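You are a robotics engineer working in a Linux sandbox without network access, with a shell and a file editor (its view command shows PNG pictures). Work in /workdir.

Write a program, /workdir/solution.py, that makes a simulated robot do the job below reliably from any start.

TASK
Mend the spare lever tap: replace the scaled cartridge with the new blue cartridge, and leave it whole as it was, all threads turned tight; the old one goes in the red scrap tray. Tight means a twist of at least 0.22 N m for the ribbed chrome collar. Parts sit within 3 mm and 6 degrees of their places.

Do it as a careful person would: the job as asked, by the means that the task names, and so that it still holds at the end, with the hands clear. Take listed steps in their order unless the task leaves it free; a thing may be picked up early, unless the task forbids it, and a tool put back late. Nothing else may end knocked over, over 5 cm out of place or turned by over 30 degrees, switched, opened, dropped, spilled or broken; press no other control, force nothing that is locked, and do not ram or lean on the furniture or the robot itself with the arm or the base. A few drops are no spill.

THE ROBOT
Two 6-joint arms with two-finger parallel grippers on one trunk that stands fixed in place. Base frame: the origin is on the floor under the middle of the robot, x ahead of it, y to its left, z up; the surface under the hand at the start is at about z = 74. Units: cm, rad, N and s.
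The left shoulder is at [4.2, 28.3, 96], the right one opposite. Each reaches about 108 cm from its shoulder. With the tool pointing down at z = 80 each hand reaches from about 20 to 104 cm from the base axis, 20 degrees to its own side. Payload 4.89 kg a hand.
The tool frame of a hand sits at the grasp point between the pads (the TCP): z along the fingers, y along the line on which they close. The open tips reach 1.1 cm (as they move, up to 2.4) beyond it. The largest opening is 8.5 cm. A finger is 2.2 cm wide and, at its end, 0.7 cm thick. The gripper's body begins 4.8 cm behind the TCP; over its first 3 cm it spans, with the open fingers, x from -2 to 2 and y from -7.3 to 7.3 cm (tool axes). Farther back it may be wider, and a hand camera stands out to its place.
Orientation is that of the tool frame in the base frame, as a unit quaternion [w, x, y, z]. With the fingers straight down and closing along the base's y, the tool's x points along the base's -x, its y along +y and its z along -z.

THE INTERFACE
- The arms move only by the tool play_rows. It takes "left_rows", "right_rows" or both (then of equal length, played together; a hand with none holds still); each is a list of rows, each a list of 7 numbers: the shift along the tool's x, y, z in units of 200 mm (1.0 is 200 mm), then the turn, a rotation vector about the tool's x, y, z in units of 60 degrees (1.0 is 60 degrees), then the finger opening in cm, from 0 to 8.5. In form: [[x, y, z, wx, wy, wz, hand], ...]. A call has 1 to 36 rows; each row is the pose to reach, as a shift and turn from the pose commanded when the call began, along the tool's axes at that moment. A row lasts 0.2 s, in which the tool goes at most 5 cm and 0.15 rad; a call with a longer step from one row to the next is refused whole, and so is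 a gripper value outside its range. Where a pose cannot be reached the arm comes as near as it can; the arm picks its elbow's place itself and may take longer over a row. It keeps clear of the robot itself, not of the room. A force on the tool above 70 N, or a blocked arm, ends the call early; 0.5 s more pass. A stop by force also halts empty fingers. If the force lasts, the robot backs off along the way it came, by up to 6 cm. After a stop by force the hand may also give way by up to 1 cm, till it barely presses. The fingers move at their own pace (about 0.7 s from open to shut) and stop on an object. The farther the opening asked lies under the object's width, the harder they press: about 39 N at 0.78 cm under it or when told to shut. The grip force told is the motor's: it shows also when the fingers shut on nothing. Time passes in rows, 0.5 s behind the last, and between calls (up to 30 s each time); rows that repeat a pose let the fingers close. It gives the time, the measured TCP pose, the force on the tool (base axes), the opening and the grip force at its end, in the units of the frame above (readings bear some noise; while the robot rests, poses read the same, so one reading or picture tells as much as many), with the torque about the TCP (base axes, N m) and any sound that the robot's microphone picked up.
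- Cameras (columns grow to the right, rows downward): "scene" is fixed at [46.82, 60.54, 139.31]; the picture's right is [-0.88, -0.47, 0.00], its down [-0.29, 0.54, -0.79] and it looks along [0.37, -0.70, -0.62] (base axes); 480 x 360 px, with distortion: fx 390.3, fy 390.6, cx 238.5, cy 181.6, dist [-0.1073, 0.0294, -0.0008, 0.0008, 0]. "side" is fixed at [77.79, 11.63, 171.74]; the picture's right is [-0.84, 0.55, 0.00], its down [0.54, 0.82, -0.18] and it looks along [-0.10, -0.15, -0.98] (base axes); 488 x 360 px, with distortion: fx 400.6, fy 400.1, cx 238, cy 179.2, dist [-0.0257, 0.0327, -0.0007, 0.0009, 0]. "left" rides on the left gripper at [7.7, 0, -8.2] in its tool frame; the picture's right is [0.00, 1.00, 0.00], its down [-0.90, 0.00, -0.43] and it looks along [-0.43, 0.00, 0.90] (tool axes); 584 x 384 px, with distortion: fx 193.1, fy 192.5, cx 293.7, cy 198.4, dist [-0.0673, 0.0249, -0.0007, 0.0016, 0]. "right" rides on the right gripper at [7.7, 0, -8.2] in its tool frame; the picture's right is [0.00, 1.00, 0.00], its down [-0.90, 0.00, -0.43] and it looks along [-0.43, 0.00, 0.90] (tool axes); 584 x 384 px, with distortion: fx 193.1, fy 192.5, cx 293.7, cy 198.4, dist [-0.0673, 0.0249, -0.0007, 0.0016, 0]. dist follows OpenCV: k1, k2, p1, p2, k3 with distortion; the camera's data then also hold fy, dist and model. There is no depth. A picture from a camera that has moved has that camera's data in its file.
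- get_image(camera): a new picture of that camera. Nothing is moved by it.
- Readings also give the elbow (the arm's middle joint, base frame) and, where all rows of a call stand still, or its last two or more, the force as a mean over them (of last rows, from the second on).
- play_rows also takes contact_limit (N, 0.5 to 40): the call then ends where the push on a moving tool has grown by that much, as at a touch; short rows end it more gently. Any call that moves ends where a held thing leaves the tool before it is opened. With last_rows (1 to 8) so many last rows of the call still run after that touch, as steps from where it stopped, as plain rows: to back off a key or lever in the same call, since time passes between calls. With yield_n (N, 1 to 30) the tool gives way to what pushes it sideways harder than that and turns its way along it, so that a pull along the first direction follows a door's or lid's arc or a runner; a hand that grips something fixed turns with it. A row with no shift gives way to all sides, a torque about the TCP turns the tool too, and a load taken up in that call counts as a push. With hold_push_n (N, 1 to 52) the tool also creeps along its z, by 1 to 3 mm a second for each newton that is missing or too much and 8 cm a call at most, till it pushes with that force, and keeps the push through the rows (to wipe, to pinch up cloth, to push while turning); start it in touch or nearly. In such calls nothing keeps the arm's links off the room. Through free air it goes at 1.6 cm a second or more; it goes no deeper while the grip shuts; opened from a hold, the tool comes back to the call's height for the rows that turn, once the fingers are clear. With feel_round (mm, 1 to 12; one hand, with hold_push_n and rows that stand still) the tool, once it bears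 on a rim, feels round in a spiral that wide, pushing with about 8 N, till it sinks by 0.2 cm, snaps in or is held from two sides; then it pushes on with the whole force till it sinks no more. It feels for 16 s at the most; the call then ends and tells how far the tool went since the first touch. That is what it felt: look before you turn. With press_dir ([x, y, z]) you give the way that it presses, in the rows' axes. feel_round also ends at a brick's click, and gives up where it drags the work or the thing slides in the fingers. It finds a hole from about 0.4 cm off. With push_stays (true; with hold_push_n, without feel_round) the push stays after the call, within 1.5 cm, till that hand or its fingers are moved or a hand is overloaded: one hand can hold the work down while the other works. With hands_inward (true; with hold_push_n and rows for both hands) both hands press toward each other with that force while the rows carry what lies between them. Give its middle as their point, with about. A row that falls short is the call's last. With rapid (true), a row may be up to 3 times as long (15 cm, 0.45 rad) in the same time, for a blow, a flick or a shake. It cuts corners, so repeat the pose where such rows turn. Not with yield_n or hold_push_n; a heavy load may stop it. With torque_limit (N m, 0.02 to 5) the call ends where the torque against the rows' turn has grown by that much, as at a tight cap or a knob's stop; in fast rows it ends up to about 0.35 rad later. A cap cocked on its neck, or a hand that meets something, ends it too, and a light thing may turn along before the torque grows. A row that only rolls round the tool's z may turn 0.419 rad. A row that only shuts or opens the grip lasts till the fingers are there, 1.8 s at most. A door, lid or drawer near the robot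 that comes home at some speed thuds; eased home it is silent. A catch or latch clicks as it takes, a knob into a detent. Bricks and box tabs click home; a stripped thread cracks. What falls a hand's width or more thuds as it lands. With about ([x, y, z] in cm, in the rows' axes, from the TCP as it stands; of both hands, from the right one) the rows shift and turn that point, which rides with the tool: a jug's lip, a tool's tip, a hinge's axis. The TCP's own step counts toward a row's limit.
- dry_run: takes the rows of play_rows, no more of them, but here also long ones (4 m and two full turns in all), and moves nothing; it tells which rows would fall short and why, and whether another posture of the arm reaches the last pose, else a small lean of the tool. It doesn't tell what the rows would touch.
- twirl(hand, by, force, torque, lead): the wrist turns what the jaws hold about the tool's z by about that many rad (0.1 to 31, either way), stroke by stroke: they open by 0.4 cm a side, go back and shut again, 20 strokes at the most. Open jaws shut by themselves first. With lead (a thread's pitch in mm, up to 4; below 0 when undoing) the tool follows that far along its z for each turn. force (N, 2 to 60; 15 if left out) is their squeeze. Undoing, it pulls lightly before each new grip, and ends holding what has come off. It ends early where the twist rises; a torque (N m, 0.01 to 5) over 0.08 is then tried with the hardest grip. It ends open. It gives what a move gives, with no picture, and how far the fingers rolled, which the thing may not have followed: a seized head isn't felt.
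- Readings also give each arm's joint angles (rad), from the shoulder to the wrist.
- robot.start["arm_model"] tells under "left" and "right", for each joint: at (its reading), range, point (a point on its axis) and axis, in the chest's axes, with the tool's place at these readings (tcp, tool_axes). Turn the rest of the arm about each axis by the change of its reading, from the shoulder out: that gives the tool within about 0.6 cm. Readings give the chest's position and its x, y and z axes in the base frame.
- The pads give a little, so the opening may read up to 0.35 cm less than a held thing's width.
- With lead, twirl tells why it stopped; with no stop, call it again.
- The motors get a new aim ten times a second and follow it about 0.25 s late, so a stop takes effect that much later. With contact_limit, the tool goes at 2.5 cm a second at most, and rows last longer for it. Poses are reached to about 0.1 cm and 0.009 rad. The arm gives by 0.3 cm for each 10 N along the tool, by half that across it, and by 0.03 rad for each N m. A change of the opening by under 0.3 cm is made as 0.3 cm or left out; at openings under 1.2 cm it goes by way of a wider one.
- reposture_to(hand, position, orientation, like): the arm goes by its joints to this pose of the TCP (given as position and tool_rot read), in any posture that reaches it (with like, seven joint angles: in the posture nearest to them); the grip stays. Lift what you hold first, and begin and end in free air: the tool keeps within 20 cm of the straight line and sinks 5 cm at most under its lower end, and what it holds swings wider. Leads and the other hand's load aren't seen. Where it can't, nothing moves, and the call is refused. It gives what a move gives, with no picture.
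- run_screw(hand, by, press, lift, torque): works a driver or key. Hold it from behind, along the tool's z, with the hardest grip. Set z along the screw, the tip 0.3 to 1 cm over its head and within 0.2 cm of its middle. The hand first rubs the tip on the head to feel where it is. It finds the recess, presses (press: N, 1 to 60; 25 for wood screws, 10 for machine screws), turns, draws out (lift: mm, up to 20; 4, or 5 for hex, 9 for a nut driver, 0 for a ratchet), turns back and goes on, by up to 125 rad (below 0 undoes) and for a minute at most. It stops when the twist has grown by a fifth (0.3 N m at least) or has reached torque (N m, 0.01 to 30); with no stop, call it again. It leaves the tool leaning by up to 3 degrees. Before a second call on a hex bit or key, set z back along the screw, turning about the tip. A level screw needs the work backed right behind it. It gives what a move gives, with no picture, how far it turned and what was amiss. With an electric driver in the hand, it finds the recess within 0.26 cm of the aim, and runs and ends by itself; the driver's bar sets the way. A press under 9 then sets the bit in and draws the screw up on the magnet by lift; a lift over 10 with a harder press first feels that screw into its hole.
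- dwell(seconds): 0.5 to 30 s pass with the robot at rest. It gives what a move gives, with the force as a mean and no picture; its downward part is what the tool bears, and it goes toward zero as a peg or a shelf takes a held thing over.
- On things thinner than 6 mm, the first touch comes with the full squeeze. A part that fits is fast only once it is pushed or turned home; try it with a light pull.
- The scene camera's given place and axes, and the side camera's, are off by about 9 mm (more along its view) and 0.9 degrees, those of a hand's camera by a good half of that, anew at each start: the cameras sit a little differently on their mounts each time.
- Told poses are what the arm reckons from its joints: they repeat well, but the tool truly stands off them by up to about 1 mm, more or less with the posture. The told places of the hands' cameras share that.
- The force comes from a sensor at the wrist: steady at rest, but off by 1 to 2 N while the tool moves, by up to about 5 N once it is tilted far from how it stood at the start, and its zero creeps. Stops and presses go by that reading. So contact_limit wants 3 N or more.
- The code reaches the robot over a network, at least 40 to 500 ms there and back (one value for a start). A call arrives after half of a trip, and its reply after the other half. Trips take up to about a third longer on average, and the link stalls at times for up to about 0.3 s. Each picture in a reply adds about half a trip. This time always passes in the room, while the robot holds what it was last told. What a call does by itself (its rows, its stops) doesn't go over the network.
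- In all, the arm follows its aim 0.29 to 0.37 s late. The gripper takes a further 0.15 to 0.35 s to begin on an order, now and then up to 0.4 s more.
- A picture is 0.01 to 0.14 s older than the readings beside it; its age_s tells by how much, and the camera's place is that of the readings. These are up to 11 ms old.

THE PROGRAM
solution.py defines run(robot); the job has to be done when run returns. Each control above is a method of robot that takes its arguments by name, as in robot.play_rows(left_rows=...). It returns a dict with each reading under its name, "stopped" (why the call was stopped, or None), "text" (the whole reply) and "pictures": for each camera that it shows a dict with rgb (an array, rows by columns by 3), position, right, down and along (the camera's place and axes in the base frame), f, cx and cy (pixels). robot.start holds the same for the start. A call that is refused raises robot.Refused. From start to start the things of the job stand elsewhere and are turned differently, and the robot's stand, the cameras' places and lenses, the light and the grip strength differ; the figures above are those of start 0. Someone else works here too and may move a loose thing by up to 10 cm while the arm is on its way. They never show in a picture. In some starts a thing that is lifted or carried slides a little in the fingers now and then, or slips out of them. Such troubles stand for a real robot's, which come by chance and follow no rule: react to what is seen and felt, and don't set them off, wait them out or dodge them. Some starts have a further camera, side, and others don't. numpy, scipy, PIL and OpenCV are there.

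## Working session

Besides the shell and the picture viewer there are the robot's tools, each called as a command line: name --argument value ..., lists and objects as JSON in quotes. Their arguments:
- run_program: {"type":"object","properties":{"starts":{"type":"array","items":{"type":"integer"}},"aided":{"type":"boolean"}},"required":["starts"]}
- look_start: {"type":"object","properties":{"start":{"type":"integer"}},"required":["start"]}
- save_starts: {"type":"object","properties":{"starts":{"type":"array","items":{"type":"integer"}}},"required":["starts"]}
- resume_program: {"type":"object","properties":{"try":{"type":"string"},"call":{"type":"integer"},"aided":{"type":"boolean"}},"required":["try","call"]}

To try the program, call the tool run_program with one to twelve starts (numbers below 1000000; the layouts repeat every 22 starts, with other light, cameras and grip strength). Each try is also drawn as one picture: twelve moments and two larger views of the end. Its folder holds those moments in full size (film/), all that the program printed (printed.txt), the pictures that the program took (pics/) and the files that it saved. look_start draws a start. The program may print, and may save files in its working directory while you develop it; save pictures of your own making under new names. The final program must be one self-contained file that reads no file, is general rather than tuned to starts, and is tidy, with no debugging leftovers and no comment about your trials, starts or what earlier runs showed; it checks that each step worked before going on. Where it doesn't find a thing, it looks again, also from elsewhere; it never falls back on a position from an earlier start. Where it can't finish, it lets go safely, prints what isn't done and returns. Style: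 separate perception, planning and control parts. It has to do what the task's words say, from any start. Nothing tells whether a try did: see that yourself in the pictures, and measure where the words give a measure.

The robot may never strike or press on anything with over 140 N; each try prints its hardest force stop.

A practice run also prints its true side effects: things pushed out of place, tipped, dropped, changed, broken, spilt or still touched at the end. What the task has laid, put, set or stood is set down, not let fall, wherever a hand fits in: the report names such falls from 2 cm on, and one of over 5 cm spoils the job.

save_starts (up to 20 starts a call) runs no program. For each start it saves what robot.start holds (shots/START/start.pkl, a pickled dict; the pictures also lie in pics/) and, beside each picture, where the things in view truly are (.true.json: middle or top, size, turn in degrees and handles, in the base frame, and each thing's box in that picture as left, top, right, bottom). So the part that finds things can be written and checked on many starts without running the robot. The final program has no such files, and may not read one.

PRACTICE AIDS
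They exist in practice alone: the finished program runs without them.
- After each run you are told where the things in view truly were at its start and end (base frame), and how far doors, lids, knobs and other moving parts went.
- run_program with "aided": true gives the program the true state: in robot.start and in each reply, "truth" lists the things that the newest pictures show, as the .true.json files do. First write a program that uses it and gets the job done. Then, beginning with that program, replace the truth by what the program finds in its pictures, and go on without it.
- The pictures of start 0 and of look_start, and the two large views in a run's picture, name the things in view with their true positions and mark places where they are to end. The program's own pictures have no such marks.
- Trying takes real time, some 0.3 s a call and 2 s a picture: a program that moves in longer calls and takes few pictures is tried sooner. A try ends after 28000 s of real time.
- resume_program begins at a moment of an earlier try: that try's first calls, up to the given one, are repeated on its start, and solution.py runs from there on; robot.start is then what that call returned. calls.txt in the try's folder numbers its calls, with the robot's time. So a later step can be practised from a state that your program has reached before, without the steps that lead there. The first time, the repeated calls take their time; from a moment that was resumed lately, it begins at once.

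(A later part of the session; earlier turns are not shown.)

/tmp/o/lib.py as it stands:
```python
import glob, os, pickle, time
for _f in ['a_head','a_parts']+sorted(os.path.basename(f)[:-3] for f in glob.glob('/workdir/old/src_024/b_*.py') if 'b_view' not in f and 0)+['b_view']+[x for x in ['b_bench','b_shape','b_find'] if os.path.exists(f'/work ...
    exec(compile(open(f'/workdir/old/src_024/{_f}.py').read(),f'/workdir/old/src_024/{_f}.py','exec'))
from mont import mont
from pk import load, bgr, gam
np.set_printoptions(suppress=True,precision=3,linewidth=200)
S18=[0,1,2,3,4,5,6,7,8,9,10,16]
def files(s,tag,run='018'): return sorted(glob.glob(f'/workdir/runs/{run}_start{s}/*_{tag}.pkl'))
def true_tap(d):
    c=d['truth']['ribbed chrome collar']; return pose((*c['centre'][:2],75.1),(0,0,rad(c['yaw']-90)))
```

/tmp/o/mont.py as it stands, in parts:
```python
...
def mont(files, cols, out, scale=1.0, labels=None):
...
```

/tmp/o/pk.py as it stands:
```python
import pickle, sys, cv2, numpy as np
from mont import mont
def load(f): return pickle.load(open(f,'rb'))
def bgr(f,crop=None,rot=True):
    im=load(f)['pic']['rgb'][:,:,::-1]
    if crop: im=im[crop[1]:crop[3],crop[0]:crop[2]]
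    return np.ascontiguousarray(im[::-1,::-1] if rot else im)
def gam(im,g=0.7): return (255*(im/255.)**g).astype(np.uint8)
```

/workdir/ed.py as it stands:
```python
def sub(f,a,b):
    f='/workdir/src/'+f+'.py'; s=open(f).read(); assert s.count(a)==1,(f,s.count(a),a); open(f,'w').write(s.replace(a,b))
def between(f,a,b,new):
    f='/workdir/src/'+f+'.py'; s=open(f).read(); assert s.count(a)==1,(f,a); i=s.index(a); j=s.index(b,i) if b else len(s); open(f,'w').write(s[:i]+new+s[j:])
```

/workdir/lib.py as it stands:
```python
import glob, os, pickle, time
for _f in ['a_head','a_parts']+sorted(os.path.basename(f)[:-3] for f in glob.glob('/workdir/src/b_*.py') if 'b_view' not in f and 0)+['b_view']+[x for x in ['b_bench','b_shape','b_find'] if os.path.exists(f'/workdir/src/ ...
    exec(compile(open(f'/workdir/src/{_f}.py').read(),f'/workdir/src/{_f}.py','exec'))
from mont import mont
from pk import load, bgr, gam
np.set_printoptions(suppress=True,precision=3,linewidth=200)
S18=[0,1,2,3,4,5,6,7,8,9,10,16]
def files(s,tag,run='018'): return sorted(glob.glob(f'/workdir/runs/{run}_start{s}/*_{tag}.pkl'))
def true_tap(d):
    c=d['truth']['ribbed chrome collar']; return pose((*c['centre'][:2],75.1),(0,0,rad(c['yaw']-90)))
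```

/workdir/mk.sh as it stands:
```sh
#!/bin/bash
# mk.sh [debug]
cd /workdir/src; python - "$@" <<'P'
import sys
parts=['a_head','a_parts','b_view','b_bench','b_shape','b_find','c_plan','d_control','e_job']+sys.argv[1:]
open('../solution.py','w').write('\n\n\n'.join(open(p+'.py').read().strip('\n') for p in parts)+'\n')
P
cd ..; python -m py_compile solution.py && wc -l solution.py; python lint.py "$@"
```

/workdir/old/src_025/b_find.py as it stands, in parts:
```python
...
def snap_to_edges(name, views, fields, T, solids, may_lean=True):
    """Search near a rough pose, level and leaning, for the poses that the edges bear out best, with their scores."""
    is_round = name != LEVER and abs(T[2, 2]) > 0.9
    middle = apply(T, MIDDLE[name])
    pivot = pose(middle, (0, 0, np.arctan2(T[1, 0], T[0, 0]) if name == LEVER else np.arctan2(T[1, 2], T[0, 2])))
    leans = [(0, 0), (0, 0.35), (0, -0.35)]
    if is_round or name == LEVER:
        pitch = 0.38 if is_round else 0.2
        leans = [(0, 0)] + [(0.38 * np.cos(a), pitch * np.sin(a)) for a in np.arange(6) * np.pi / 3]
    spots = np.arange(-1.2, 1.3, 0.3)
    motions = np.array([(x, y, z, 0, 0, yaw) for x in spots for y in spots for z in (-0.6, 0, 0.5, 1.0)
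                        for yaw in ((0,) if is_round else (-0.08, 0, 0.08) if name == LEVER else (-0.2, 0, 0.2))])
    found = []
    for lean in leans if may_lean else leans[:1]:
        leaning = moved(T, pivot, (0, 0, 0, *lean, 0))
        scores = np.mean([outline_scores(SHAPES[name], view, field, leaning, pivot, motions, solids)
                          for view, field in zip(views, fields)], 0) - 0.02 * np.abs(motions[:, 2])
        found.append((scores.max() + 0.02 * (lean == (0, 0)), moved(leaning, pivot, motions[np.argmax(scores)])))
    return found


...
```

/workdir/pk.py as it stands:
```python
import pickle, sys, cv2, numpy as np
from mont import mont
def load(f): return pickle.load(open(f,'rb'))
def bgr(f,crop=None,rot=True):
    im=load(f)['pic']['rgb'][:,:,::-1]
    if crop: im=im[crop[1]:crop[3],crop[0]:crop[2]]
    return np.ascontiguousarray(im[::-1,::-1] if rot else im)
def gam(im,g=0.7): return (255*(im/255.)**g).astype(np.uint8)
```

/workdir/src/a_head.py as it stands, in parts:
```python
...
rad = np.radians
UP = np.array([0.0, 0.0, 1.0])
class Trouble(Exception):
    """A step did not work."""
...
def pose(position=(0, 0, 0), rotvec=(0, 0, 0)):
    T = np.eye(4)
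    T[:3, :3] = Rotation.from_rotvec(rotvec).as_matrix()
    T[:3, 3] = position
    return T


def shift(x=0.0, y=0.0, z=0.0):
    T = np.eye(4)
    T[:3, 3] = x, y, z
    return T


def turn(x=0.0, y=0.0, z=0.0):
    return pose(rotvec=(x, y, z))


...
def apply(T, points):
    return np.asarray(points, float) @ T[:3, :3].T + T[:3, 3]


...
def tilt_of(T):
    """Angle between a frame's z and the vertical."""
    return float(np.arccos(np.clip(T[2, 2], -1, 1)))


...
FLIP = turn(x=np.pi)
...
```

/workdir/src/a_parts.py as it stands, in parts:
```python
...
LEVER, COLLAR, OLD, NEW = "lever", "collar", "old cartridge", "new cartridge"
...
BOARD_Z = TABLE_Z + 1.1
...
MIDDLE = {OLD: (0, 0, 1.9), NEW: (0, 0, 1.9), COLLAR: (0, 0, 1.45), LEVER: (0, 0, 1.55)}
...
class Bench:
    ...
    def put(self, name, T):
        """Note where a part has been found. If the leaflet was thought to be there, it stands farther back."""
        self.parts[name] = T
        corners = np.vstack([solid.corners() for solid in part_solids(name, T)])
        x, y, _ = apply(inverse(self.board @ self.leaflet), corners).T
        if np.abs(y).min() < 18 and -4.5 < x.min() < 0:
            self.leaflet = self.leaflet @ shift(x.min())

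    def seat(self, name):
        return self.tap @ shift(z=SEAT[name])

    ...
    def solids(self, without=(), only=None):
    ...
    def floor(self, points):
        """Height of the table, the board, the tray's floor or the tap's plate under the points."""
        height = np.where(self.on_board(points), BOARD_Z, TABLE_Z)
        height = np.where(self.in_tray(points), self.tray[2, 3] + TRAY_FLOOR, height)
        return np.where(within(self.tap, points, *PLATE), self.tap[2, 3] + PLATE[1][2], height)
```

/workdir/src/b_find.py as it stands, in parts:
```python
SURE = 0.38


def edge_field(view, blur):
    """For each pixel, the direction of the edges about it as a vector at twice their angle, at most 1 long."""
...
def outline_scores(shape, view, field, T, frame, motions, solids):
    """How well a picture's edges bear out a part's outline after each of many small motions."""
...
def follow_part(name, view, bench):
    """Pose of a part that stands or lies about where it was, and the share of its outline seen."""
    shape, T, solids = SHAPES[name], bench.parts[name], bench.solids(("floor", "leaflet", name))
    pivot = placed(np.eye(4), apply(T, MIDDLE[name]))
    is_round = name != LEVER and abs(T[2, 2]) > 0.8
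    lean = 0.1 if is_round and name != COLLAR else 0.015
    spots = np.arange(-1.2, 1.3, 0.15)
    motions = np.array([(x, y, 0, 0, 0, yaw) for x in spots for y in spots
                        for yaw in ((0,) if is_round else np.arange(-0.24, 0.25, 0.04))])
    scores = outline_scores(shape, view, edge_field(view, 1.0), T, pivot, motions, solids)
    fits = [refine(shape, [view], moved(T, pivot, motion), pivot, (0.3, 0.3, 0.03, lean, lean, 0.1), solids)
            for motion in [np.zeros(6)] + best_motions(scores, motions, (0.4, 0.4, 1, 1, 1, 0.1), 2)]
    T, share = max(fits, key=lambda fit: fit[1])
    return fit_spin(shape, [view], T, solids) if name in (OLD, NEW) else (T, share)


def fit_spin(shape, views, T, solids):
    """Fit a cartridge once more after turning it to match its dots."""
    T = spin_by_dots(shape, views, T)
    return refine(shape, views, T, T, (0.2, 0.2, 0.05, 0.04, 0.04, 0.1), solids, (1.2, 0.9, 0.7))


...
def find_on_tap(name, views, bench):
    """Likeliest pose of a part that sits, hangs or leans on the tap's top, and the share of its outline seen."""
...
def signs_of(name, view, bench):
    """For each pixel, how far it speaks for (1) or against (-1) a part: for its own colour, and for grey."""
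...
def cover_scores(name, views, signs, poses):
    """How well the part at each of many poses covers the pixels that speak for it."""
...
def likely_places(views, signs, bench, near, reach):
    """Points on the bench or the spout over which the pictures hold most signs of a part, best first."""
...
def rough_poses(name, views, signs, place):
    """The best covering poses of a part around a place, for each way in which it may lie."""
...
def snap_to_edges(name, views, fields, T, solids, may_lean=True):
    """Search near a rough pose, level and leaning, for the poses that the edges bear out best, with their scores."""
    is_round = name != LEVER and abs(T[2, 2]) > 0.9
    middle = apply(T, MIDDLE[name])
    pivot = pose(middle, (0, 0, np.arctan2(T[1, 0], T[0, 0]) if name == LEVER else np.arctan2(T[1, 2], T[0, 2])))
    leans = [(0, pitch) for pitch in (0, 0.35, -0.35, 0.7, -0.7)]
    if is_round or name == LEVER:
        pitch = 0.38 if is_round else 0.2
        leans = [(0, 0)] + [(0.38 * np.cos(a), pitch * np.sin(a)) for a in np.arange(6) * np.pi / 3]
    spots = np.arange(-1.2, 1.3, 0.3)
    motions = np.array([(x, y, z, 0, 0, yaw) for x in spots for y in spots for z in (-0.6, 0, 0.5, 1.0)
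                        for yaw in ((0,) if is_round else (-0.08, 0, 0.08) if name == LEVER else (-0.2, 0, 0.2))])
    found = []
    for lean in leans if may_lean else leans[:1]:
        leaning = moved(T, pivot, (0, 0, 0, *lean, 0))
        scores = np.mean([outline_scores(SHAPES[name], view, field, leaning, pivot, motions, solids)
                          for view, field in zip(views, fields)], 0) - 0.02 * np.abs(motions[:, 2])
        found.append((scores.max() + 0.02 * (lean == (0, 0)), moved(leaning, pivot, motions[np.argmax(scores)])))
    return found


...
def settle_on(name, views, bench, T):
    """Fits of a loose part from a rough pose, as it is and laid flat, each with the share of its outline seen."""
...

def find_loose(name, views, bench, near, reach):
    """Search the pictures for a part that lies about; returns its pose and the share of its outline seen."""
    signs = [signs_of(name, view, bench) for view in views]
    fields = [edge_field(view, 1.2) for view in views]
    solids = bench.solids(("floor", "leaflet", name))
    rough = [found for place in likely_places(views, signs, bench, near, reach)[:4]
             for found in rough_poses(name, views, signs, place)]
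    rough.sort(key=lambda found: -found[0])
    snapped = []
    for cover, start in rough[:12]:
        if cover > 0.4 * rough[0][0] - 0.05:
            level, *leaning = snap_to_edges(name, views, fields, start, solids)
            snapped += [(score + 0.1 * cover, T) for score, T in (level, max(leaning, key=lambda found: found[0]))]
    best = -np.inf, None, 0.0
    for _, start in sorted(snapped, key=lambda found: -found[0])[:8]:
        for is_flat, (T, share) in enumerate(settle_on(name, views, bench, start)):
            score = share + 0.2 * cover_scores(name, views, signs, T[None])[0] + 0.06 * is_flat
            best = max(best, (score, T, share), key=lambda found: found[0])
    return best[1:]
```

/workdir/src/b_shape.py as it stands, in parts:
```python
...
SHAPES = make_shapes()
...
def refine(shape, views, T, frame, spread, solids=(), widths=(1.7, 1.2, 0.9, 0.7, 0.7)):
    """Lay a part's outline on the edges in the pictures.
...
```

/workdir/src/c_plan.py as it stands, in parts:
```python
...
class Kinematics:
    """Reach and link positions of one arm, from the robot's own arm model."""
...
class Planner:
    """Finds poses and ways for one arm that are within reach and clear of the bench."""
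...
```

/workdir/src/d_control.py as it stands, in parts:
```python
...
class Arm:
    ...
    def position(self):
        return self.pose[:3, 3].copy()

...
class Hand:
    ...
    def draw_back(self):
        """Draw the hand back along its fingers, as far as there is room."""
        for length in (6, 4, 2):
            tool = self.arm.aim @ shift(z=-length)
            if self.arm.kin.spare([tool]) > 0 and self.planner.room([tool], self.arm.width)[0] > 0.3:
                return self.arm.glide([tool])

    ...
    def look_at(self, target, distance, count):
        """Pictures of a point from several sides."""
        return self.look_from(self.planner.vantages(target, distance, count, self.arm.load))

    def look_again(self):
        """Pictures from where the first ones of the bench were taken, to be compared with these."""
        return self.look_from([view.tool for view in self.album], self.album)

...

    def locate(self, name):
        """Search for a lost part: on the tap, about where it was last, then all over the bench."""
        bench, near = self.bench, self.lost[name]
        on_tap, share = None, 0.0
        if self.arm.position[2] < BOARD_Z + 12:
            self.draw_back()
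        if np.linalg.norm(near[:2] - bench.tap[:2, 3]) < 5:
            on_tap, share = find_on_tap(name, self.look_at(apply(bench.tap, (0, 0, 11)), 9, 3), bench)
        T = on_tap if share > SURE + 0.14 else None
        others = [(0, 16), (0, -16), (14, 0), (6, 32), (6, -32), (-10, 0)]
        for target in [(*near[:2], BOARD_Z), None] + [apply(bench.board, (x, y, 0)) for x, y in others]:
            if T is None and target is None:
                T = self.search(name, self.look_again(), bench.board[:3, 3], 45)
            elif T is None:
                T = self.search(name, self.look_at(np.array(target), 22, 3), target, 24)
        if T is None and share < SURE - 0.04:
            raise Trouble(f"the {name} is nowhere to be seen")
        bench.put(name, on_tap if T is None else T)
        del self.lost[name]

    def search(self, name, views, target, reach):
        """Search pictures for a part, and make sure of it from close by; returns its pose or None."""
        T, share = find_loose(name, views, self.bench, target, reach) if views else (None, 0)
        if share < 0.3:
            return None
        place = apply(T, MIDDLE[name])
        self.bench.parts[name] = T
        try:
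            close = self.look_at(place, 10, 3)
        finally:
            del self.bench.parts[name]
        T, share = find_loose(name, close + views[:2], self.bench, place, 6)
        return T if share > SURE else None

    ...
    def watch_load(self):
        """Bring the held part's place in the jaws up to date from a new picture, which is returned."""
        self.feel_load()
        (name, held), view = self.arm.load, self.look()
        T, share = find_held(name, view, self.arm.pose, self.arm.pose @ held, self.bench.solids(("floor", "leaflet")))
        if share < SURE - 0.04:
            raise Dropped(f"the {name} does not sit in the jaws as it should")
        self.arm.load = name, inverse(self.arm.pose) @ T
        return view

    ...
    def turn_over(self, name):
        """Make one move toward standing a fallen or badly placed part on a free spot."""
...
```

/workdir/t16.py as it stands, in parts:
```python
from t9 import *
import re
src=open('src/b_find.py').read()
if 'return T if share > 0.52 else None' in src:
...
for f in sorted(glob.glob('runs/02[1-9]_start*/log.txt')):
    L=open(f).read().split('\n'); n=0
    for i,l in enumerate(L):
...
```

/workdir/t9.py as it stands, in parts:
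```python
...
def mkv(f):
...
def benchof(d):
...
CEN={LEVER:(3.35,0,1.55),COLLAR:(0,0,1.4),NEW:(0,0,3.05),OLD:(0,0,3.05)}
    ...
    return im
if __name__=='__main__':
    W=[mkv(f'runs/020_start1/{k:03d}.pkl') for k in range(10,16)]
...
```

```bash
cd /workdir && export OMP_NUM_THREADS=1 && cat > t19.py <<'P'
from t9 import *
name=COLLAR
def views(ks,alb=()):
    W=[mkv(f'runs/026_start45/{k:03d}.pkl') for k in ks]
    for (v,_),k in zip(W,ks):
        if 7<=k<=10: v.before=mkv('runs/025_start45/%03d.pkl'%(2,1,5,6)[k-7])[0]
    b=benchof(W[0][1]); b.parts.pop(COLLAR,None); return [w[0] for w in W],b
def s(T): return '%s t%.0f hd%.0f'%(apply(T,CEN[name]).round(1),np.degrees(tilt_of(T)),np.degrees(np.arctan2(T[1,2],T[0,2])))
if __name__=='__main__':
  for ks,near,reach in (((7,8,9,10),(78.5,-9,75.1),45),((11,12,13,7,8),(95.6,-11.7,75.4),6)):
    V,b=views(ks); near=np.array(near)
    signs=[signs_of(name,v,b) for v in V]; fields=[edge_field(v,1.2) for v in V]; solids=b.solids(('floor','leaflet',name))
    pl=likely_places(V,signs,b,near,reach); print(pl)
    for p in pl[:1]:
      for c,T in rough_poses(name,V,signs,p):
        sn=snap_to_edges(name,V,fields,T,solids); print('%.2f'%c,s(T),'->',['%.2f %s'%(a,s(U)) for a,U in sorted(sn,key=lambda x:-x[0])[:2]])
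    T=pose((95.95,-11.72,76.65))@turn(y=rad(128))@shift(z=-1.4)
    print([outline_scores(SHAPES[name],v,f,T,T,np.zeros((1,6)),solids) for v,f in zip(V,fields)],refine(SHAPES[name],V,T,T,(0.3,0.3,0.3,0.1,0.1,0.1),solids)[1])
    if reach>10: mont([np.dstack([(sg[0][::-1,::-1]*127+127).astype(np.uint8)]*3) for sg in signs[:4]],2,'v/a.png',1)
P
python t19.py
```

```text
[array([ 94.1, -13.2,  74. ])]
0.61 [ 95.8 -13.7  75.4] t0 hd0 -> ['0.21 [ 95.8 -12.5  75.4] t22 hd90', '0.20 [ 96.4 -12.5  75.4] t22 hd150']
0.73 [ 94.4 -13.6  76.5] t90 hd-96 -> ['0.18 [ 95.4 -12.5  77. ] t90 hd-108', '0.13 [ 95.7 -13.1  76.5] t70 hd-108']
0.68 [ 94.2 -13.3  76.5] t90 hd119 -> ['0.13 [ 94.8 -11.9  77.4] t50 hd131', '0.11 [ 94.6 -11.7  76.5] t90 hd108']
0.74 [ 94.7 -13.5  76.5] t90 hd-67 -> ['0.17 [ 95.6 -12.5  76.5] t130 hd-56', '0.10 [ 95.4 -12.   77.5] t70 hd-79']
0.64 [ 94.3 -13.7  76.5] t90 hd72 -> ['0.13 [ 95.6 -12.8  76.5] t90 hd60', '0.11 [ 95.9 -12.9  76.5] t110 hd72']
0.63 [ 95.  -13.3  75.4] t180 hd-72 -> ['0.30 [ 94.9 -12.1  76.4] t158 hd18', '0.20 [ 95.9 -12.1  75.9] t158 hd-42']
[array([0.422]), array([0.268]), array([0.]), array([0.795])] 0.40634741964383175
[array([ 92.6, -11.7,  74. ])]
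0.40 [ 95.6 -12.6  75.4] t0 hd0 -> ['0.38 [ 95.6 -11.7  75.4] t0 hd0', '0.38 [ 95.6 -12.   75.9] t22 hd150']
0.45 [ 94.8 -12.7  76.5] t90 hd-62 -> ['0.24 [ 95.7 -11.9  76.5] t130 hd-51', '0.22 [ 95.2 -12.2  76.4] t50 hd-62']
0.40 [ 95.  -11.9  76.5] t90 hd69 -> ['0.20 [ 95.5 -12.1  76.9] t50 hd57', '0.19 [ 96.5 -11.2  76.5] t90 hd80']
0.44 [ 94.7 -12.6  76.5] t90 hd-142 -> ['0.29 [ 95.5 -11.7  76.9] t50 hd-154', '0.26 [ 95.  -12.   76.5] t90 hd-142']
0.42 [ 94.9 -11.5  76.5] t90 hd132 -> ['0.28 [ 95.3 -11.6  76.9] t50 hd144', '0.27 [ 94.9 -11.1  76.5] t90 hd132']
0.39 [ 95.5 -11.6  75.4] t180 hd-91 -> ['0.36 [ 96.1 -11.6  75.9] t158 hd-1', '0.31 [ 95.8 -12.5  75.4] t158 hd-61']
[array([0.813]), array([0.496]), array([0.423]), array([0.422]), array([0.268])] 0.44401500650391806
```

View /workdir/v/a.png

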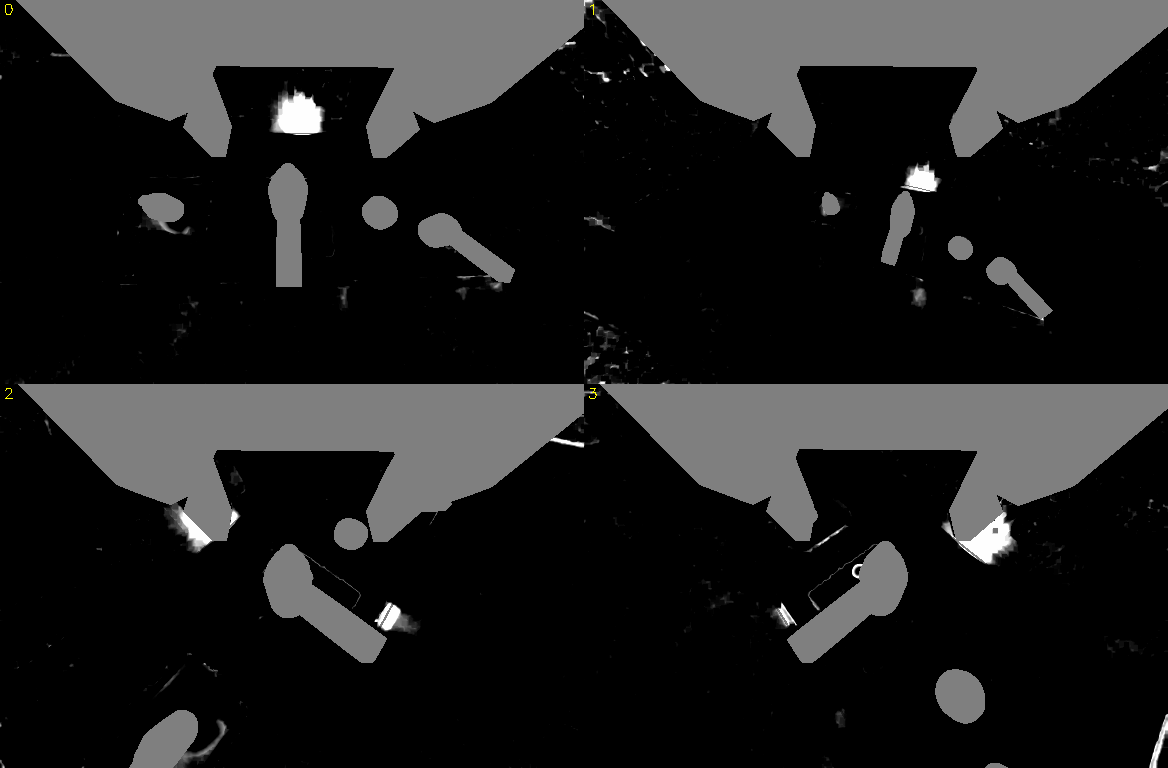

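```bash
cd /workdir && export OMP_NUM_THREADS=1 && python - <<'P'
from ed import *
sub('b_find','''    leans = [(0, pitch) for pitch in (0, 0.35, -0.35, 0.7, -0.7)]
''','''    leans = [(0, 0), (0, 0.35), (0, -0.35)]
''')
between('b_find','def find_loose(name, views, bench, near, reach):',None,'''def tumbled(name, middle, count=100):
    """Poses of a round part about a middle, with its axis spread evenly over all directions."""
    return [pose(middle, 2.4 * k * UP) @ turn(y=np.arccos(1 - (2 * k + 1) / count)) @ shift(z=-MIDDLE[name][2])
            for k in range(count)]


def find_loose(name, views, bench, near, reach, may_be_propped=False):
    """Search the pictures for a part that lies about; returns its pose and the share of its outline seen."""
    signs = [signs_of(name, view, bench) for view in views]
    fields = [edge_field(view, 1.2) for view in views]
    solids = bench.solids(("floor", "leaflet", name))

    def best_fit(snapped):
        fits = [(share + 0.2 * cover_scores(name, views, signs, T[None])[0] + 0.06 * is_flat, T, share)
                for _, start in sorted(snapped, key=lambda found: -found[0])[:8]
                for is_flat, (T, share) in enumerate(settle_on(name, views, bench, start))]
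        return max(fits, key=lambda fit: fit[0], default=(-np.inf, None, 0.0))

    rough = [found for place in likely_places(views, signs, bench, near, reach)[:4]
             for found in rough_poses(name, views, signs, place)]
    rough.sort(key=lambda found: -found[0])
    snapped = []
    for cover, start in rough[:12]:
        if cover > 0.4 * rough[0][0] - 0.05:
            level, *leaning = snap_to_edges(name, views, fields, start, solids)
            snapped += [(score + 0.1 * cover, T) for score, T in (level, max(leaning, key=lambda found: found[0]))]
    best = best_fit(snapped)
    if may_be_propped and name != LEVER and best[2] < SURE + 0.14:
        middle = (*near[:2], max(near[2] - 0.5, bench.floor(near) + 2))
        snapped = [snap_to_edges(name, views, fields, T, solids, False)[0] for T in tumbled(name, middle)]
        best = max(best, best_fit(snapped), key=lambda fit: fit[0])
    return best[1:]
''')
sub('d_control','close + views[:2], self.bench, place, 6)','close + views[:2], self.bench, place, 6, True)')
sub('b_find','''    T, share = max(fits, key=lambda fit: fit[1])
    return fit_spin(SHAPES[name], views, T, solids) if name in (OLD, NEW) else (T, share)
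''','''    T, share = max(fits, key=lambda fit: fit[1] - (fit[0][2, 3] < bench.seat(name)[2, 3] - 0.25))
    return fit_spin(SHAPES[name], views, T, solids) if name in (OLD, NEW) else (T, share)
''')
sub('d_control','if T is None and share < SURE - 0.04:','if T is None and (share < SURE - 0.04 or on_tap[2, 3] < bench.seat(name)[2, 3] - 0.25):')
P
cat > t18.py <<'P'
from t19 import *
for ks,near in (((11,12,13,7,8),(95.6,-11.7,75.4)),((26,27,28,23,24),(67.4,15.4,77.0))):
    V,b=views(ks); t=time.time(); T,sh=find_loose(COLLAR,V,b,np.array(near),6,True); print(s(T),sh,time.time()-t)
    if ks[0]==11: U=T
b.put(COLLAR,U); print(b.leaflet[:3,3]); st=pickle.load(open('shots/1/start.pkl','rb')); p=Planner(Kinematics(st,'right'),b)
m=p.turn_over(COLLAR); print(m and (m[0][:3,3],np.degrees(tilt_of(m[0]@FLIP)),m[1],m[2][:3,3],np.degrees(tilt_of(m[3]))))
P
python t18.py; python t16.py
```

```text
[ 96.  -11.7  76.6] t128 hd-4 0.4537730609907817 10.459153413772583
[64.9 15.8 76.5] t113 hd180 0.2762499345586166 11.171966552734375
[-17.901   0.     -2.22 ]
(array([ 95.561, -11.916,  77.946]), np.float64(13.095479201576477), 4.94, array([ 85.05 , -31.738,  78.55 ]), np.float64(89.99999999999999))
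022_start13 [47, 48, 49] lever share 0.61 est [ 3.4  0.  12.6] t1 truth [ 3.3  0.  12.6] 0 ON
022_start14 [19, 20, 21] old cartridge share 0.30 est [ 1.   0.2 11.1] t23 truth [ -1.9 -11.8   3. ] 60 
022_start19 [9, 10, 11] lever share 0.67 est [ 3.4  0.  12.6] t7 truth [ 3.3  0.  12.6] 7 ON
022_start19 [28, 29, 30] new cartridge share 0.37 est [-0.2 -0.   9.1] t20 truth [-2.1 10.   1.8] 108 
023_start27 [10, 11, 12] lever share 0.27 est [ 2.9 -0.8 13.6] t5 truth [-7.5 -4.2  1.5] 0 
023_start28 [10, 11, 12] lever share 0.17 est [ 2.8 -0.7 13.8] t4 truth [7.4 9.8 1.5] 0 
023_start29 [23, 24, 25] new cartridge share 0.34 est [ 0.3 -0.3  9.1] t23 truth [ 2.2 10.2  1.8] 90 
025_start23 [18, 19, 20] old cartridge share 0.63 est [ 0.8 -0.8 10.7] t29 truth [ 0.8 -0.9 10.7] 29 ON
025_start37 [14, 15, 16] collar share 0.41 est [ 0.1 -0.1  9.4] t5 truth [-0.  -0.1  9.5] 0 ON
025_start37 [47, 48, 49] collar share 0.40 est [ 0.1 -0.1  9.5] t5 truth [-0.  -0.1  9.5] 0 ON
025_start45 [29, 30, 31] collar share 0.33 est [ 0.4 -0.4  8.8] t14 truth [-19.4   2.7   1.5] 128 
025_start45 [59, 60, 61] collar share 0.31 est [0.6 0.1 9.5] t27 truth [-19.4   2.7   1.5] 128 
026_start45 [1, 2, 3] collar share 0.25 est [-0.4 -0.1  8.9] t17 truth [-19.4   2.7   1.5] 128 
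026_start45 [44, 45, 46] collar share 0.30 est [0.3 0.  9.6] t3 truth [-19.4   2.7   1.5] 128 
```

```bash
cd /workdir && export OMP_NUM_THREADS=1 && python - <<'P'
from ed import *
between('d_control','    def locate(self, name):','    def search(self, name, views, target, reach):','''    def sweeps(self, near):
        """Sets of pictures that cover ever more of the bench, each with the middle and the reach of its area."""
        yield self.look_at(near, 22, 3), near, 24
        yield self.look_again(), self.bench.board[:3, 3], 45
        for x, y in ((0, 16), (0, -16), (14, 0), (6, 32), (6, -32), (-10, 0)):
            target = apply(self.bench.board, (x, y, 0))
            yield self.look_at(target, 22, 3), target, 24

    def locate(self, name):
        """Search for a lost part: on the tap, about where it was last, then all over the bench."""
        bench, near = self.bench, np.array([*self.lost[name][:2], BOARD_Z])
        T, share = None, 0.0
        if self.arm.position[2] < BOARD_Z + 12:
            self.draw_back()
        if np.linalg.norm(near - bench.tap[:3, 3]) < 5:
            T, share = find_on_tap(name, self.look_at(apply(bench.tap, (0, 0, 11)), 9, 3), bench)
        if share < CERTAIN:
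            finds = (self.search(name, *sweep) for sweep in self.sweeps(near))
            T = next((find for find in finds if find is not None), T if share > LIKELY else None)
        if T is None:
            raise Trouble(f"the {name} is nowhere to be seen")
        bench.put(name, T)
        del self.lost[name]

''')
sub('d_control','''        if share < SURE - 0.04:
            raise Dropped''','''        if share < LIKELY:
            raise Dropped''')
sub('b_find','SURE = 0.38\n','''# Shares of a part's outline that the pictures must bear out.
LIKELY, SURE, CERTAIN = 0.34, 0.38, 0.52
''')
sub('b_find','best[2] < SURE + 0.14','best[2] < CERTAIN')
sub('b_find','''    T, share = max(fits, key=lambda fit: fit[1] - (fit[0][2, 3] < bench.seat(name)[2, 3] - 0.25))
''','''    lowest = bench.seat(name)[2, 3] - 0.25
    T, share = max(((T, share * (T[2, 3] > lowest)) for T, share in fits), key=lambda fit: fit[1])
''')
P
python mkres.py 025_start45 29 "hand.lose(COLLAR,bench.tap[:3,3]); print(self.attempt('find',lambda: hand.take_stock(True)) and self.attempt('collar',self.fit_collar) and self.attempt('lever',self.fit_lever) and self.attempt('insp',self.inspect)); self.attempt('w',self.withdraw)"; ./mk.sh debug exres
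```

```text
2570 solution.py
unused local look keep
unused local glide keep
unused local resume arm
unused local __getattr__ s
```

resume_program --try "025_start45" --call 164 --aided true

```text
start 45: the program ran to its end; ended at 716 s after 165 calls; force stops 0; side effects: none; picture: runs/027_start45/film.png
truly, at the start (base frame, cm): new blue cartridge middle [82.1, -28.2, 78.3], turned -110.0 degrees; ribbed chrome collar middle [76.5, -9.0, 84.1], turned -90.0 degrees; chrome tap lever middle [73.1, -9.0, 87.7], turned -90.0 degrees; scrap tray top [76.5, 10.0, 75.5], turned -90.0 degrees; red scrap tray middle [76.5, 10.0, 76.2], turned -90.0 degrees; spare lever tap middle [73.5, -9.0, 79.3], turned -90.0 degrees; lever tap work board middle [78.5, -9.0, 75.1], turned -90.0 degrees
truly, at the end (base frame, cm): new blue cartridge middle [76.5, -9.0, 84.4], turned -90.0 degrees; ribbed chrome collar middle [76.5, -9.0, 84.1], turned 75.0 degrees; chrome tap lever middle [73.2, -9.0, 87.7], turned -90.0 degrees; scaled cartridge middle [75.9, 10.0, 78.7], turned -80.0 degrees; scrap tray top [76.5, 10.0, 75.5], turned -90.0 degrees
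collar: the collar was not where it had been
True
calls 165 time 716.1 cpu 57
```

```bash
cd /workdir && ls && cat mk.sh && wc -l src/*.py && cat src/debug.py && ls runs | tail -5
```

```text
__pycache__
devlib.py
dims.py
ed.py
ex1.py
ex2.py
ex3.py
ex4.py
ex5.py
ex6.py
ex7.py
ex8.py
ex9.py
gold.py
gold18.pkl
gold19.pkl
hyp.pkl
lg.sh
lib.py
lint.py
log.txt
mc.py
mk.sh
mkp.sh
mkres.py
mont.py
o0.txt
o1.txt
old
pics
pk.py
runs
shots
shp.py
solution.py
src
start0
t1.py
t10.py
t11.py
t12.py
t13.py
t14.py
t15.py
t16.py
t17.py
t18.py
t19.py
t2.py
t20.py
t21.py
t3.py
t4.py
t5.py
t6.py
t7.py
t8.py
t9.py
tfind.py
v
#!/bin/bash
# mk.sh [debug]
cd /workdir/src; python - "$@" <<'P'
import sys
parts=['a_head','a_parts','b_view','b_bench','b_shape','b_find','c_plan','d_control','e_job']+sys.argv[1:]
open('../solution.py','w').write('\n\n\n'.join(open(p+'.py').read().strip('\n') for p in parts)+'\n')
P
cd ..; python -m py_compile solution.py && wc -l solution.py; python lint.py "$@"
   124 src/a_head.py
   150 src/a_parts.py
   216 src/b_bench.py
   302 src/b_find.py
   249 src/b_shape.py
   104 src/b_view.py
   441 src/c_plan.py
   433 src/d_control.py
    84 src/debug.py
   440 src/e_job.py
   162 src/exdrop.py
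    10 src/exloose.py
    15 src/exres.py
    13 src/exw.py
   191 src/proto.py
  2934 total
import pickle, time, traceback
np.set_printoptions(suppress=True,precision=2,linewidth=160)
class D: n=0; truth={}; calls=0; job=None; t=0
NM={LEVER:'chrome tap lever',COLLAR:'ribbed chrome collar',NEW:'new blue cartridge',OLD:'scaled cartridge'}
CEN={LEVER:(3.35,0,1.55),COLLAR:(0,0,1.4),NEW:(0,0,3.05),OLD:(0,0,3.05)}
_log=open('log.txt','w')
def log(*a): print('[%d %.0fs]'%(D.calls,D.t),*a,file=_log,flush=True)
def ps(T): return 'None' if T is None else '%s y%.1f t%.1f'%(T[:3,3],np.degrees(yaw_of(T)),np.degrees(tilt_of(T)))
def err(name,T):
    t=D.truth.get(NM[name])
    if t is None or T is None: return ''
    return 'ERR %s tilt %s yaw %s'%(apply(T,CEN[name])-t['centre'],t['tilt'],t['yaw']-90)
def fmt(x):
    if isinstance(x,np.ndarray): return ps(x) if x.shape==(4,4) else str(x)
    if isinstance(x,float): return '%.3f'%x
    if isinstance(x,tuple): return '('+', '.join(map(fmt,x))+')'
    return str(x) if isinstance(x,(str,int,bool,np.bool_,type(None))) else '.'
def trace(owner,fn,args=(),state=False,part=None):
    f=getattr(owner,fn) if not isinstance(owner,dict) else owner[fn]
    def g(*a,**k):
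        t=time.process_time(); r=f(*a,**k); x=''
        if state: arm=D.job.arm; x='| at %s w%.2f F%s'%(arm.position,arm.width,arm.force)
        if part is not None: x+=err(a[0],r[0] if isinstance(r,tuple) else r)
        log(fn,*[fmt(a[i]) for i in args if i<len(a)],'->',fmt(r),x,'%.1fs'%(time.process_time()-t) if time.process_time()-t>1 else ''); return r
    if isinstance(owner,dict): owner[fn]=g
    else: setattr(owner,fn,g)
for fn in ('find_loose','follow_part','find_held','fit_seated','find_on_tap'): trace(globals(),fn,(0,),part=True)
for fn in ('find_tap','follow_tap','find_tray','find_ring'): trace(globals(),fn)
for fn in ('turn_over','parking','fitting_grasp','is_parked','old_grasp'): trace(Planner,fn,(1,))
for fn in ('touch','press','twirl','swing'): trace(Arm,fn,(1,2) if fn!='touch' else (2,),True)
for fn in ('grip','take','let_go'): trace(Hand,fn,(1,),True)
trace(Arm,'tug',(1,),True)
for fn in ('push_top','watch_seated','held_over_seat'): trace(Job,fn,(1,),True)
_look=Hand.look
def look(self):
    import copy
    pic=self.arm.picture(); keep=self.arm.picture; self.arm.picture=lambda:pic
    v=_look(self); del self.arm.picture; D.n+=1
    pickle.dump(dict(pic=dict(pic),pose=self.arm.pose,w=self.arm.width,truth=dict(D.truth),side=self.arm.side,mount=self.mount,white=self.white,bench=dict(copy.deepcopy(vars(self.bench))),load=self.arm.load),open('%03d.pkl'%D.n,'wb'))
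    log('look',D.n); return v
Hand.look=look
_att=Job.attempt
def attempt(self,task,step,**k):
    def st():
        log('=====',task)
        try: step()
        except Exception as e: log('!!!!!',type(e).__name__,e,[f.name for f in traceback.extract_tb(e.__traceback__) if f.name not in('g','st')],self.arm and self.arm.position); raise
    return _att(self,task,st,**k)
Job.attempt=attempt
# deliberate test drops
INJECT=1
_glide=Arm.glide
def glide(self,way,exact=False):
    h=D.job.hand
    if INJECT and h and h.arm.load and len(way)>3 and h.arm is self:
        D.carries+=1
        if D.carries in D.plan:
            k=max(1,int(len(way)*D.rng.random()**1.3)); _glide(self,way[:k]); log('INJECT',h.arm.load[0],self.position)
            keep=self.opening; self.opening=min(8.5,self.width+1.6)
            rest=[T for T in way[k:k+1]]; rest=[T for T in rest if gap(self.aim,T)[0]<3 and gap(self.aim,T)[1]<0.14]
            self.play([self.aim]*3+rest); self.settle(1.0); self.fingers(0); self.aim=self.pose.copy(); raise Dropped('test drop')
    return _glide(self,way,exact)
Arm.glide=glide
_press=Arm.press
def press(self,force,*a,**k):
    if INJECT and force==36 and D.weak: force=12
    return _press(self,force,*a,**k)
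Arm.press=press
def run(robot):
    D.rng=np.random.default_rng(int(np.sum(robot.start['pictures']['scene']['rgb'],dtype=np.int64))); D.carries=0; D.weak=D.rng.random()<0.6
    D.plan=set(D.rng.choice(np.arange(1,7+INJECT),INJECT,replace=False).tolist())
    class W:
        def __getattr__(s,k):
            f=getattr(robot,k)
            if k in('start','Refused'): return f
            def g(**kw):
                r=f(**kw); D.calls+=1; D.t=r.get('time',D.t) or D.t
                for t in r.get('truth',[]): D.truth[t['name']]=t
                for l in r['text'].split('\n'):
                    if l.startswith(('heard','fingers rolled')): log('   ',l)
                if r.get('stopped') and 'force on the tool changed' not in r['stopped']: log('    stopped:',r['stopped'][:90])
                return r
            return g
    D.job=Job(W()); D.job.run(); print('calls',D.calls,'time',D.t,'cpu %.0f'%time.process_time())
025_start42
025_start44
025_start45
026_start45
027_start45
```

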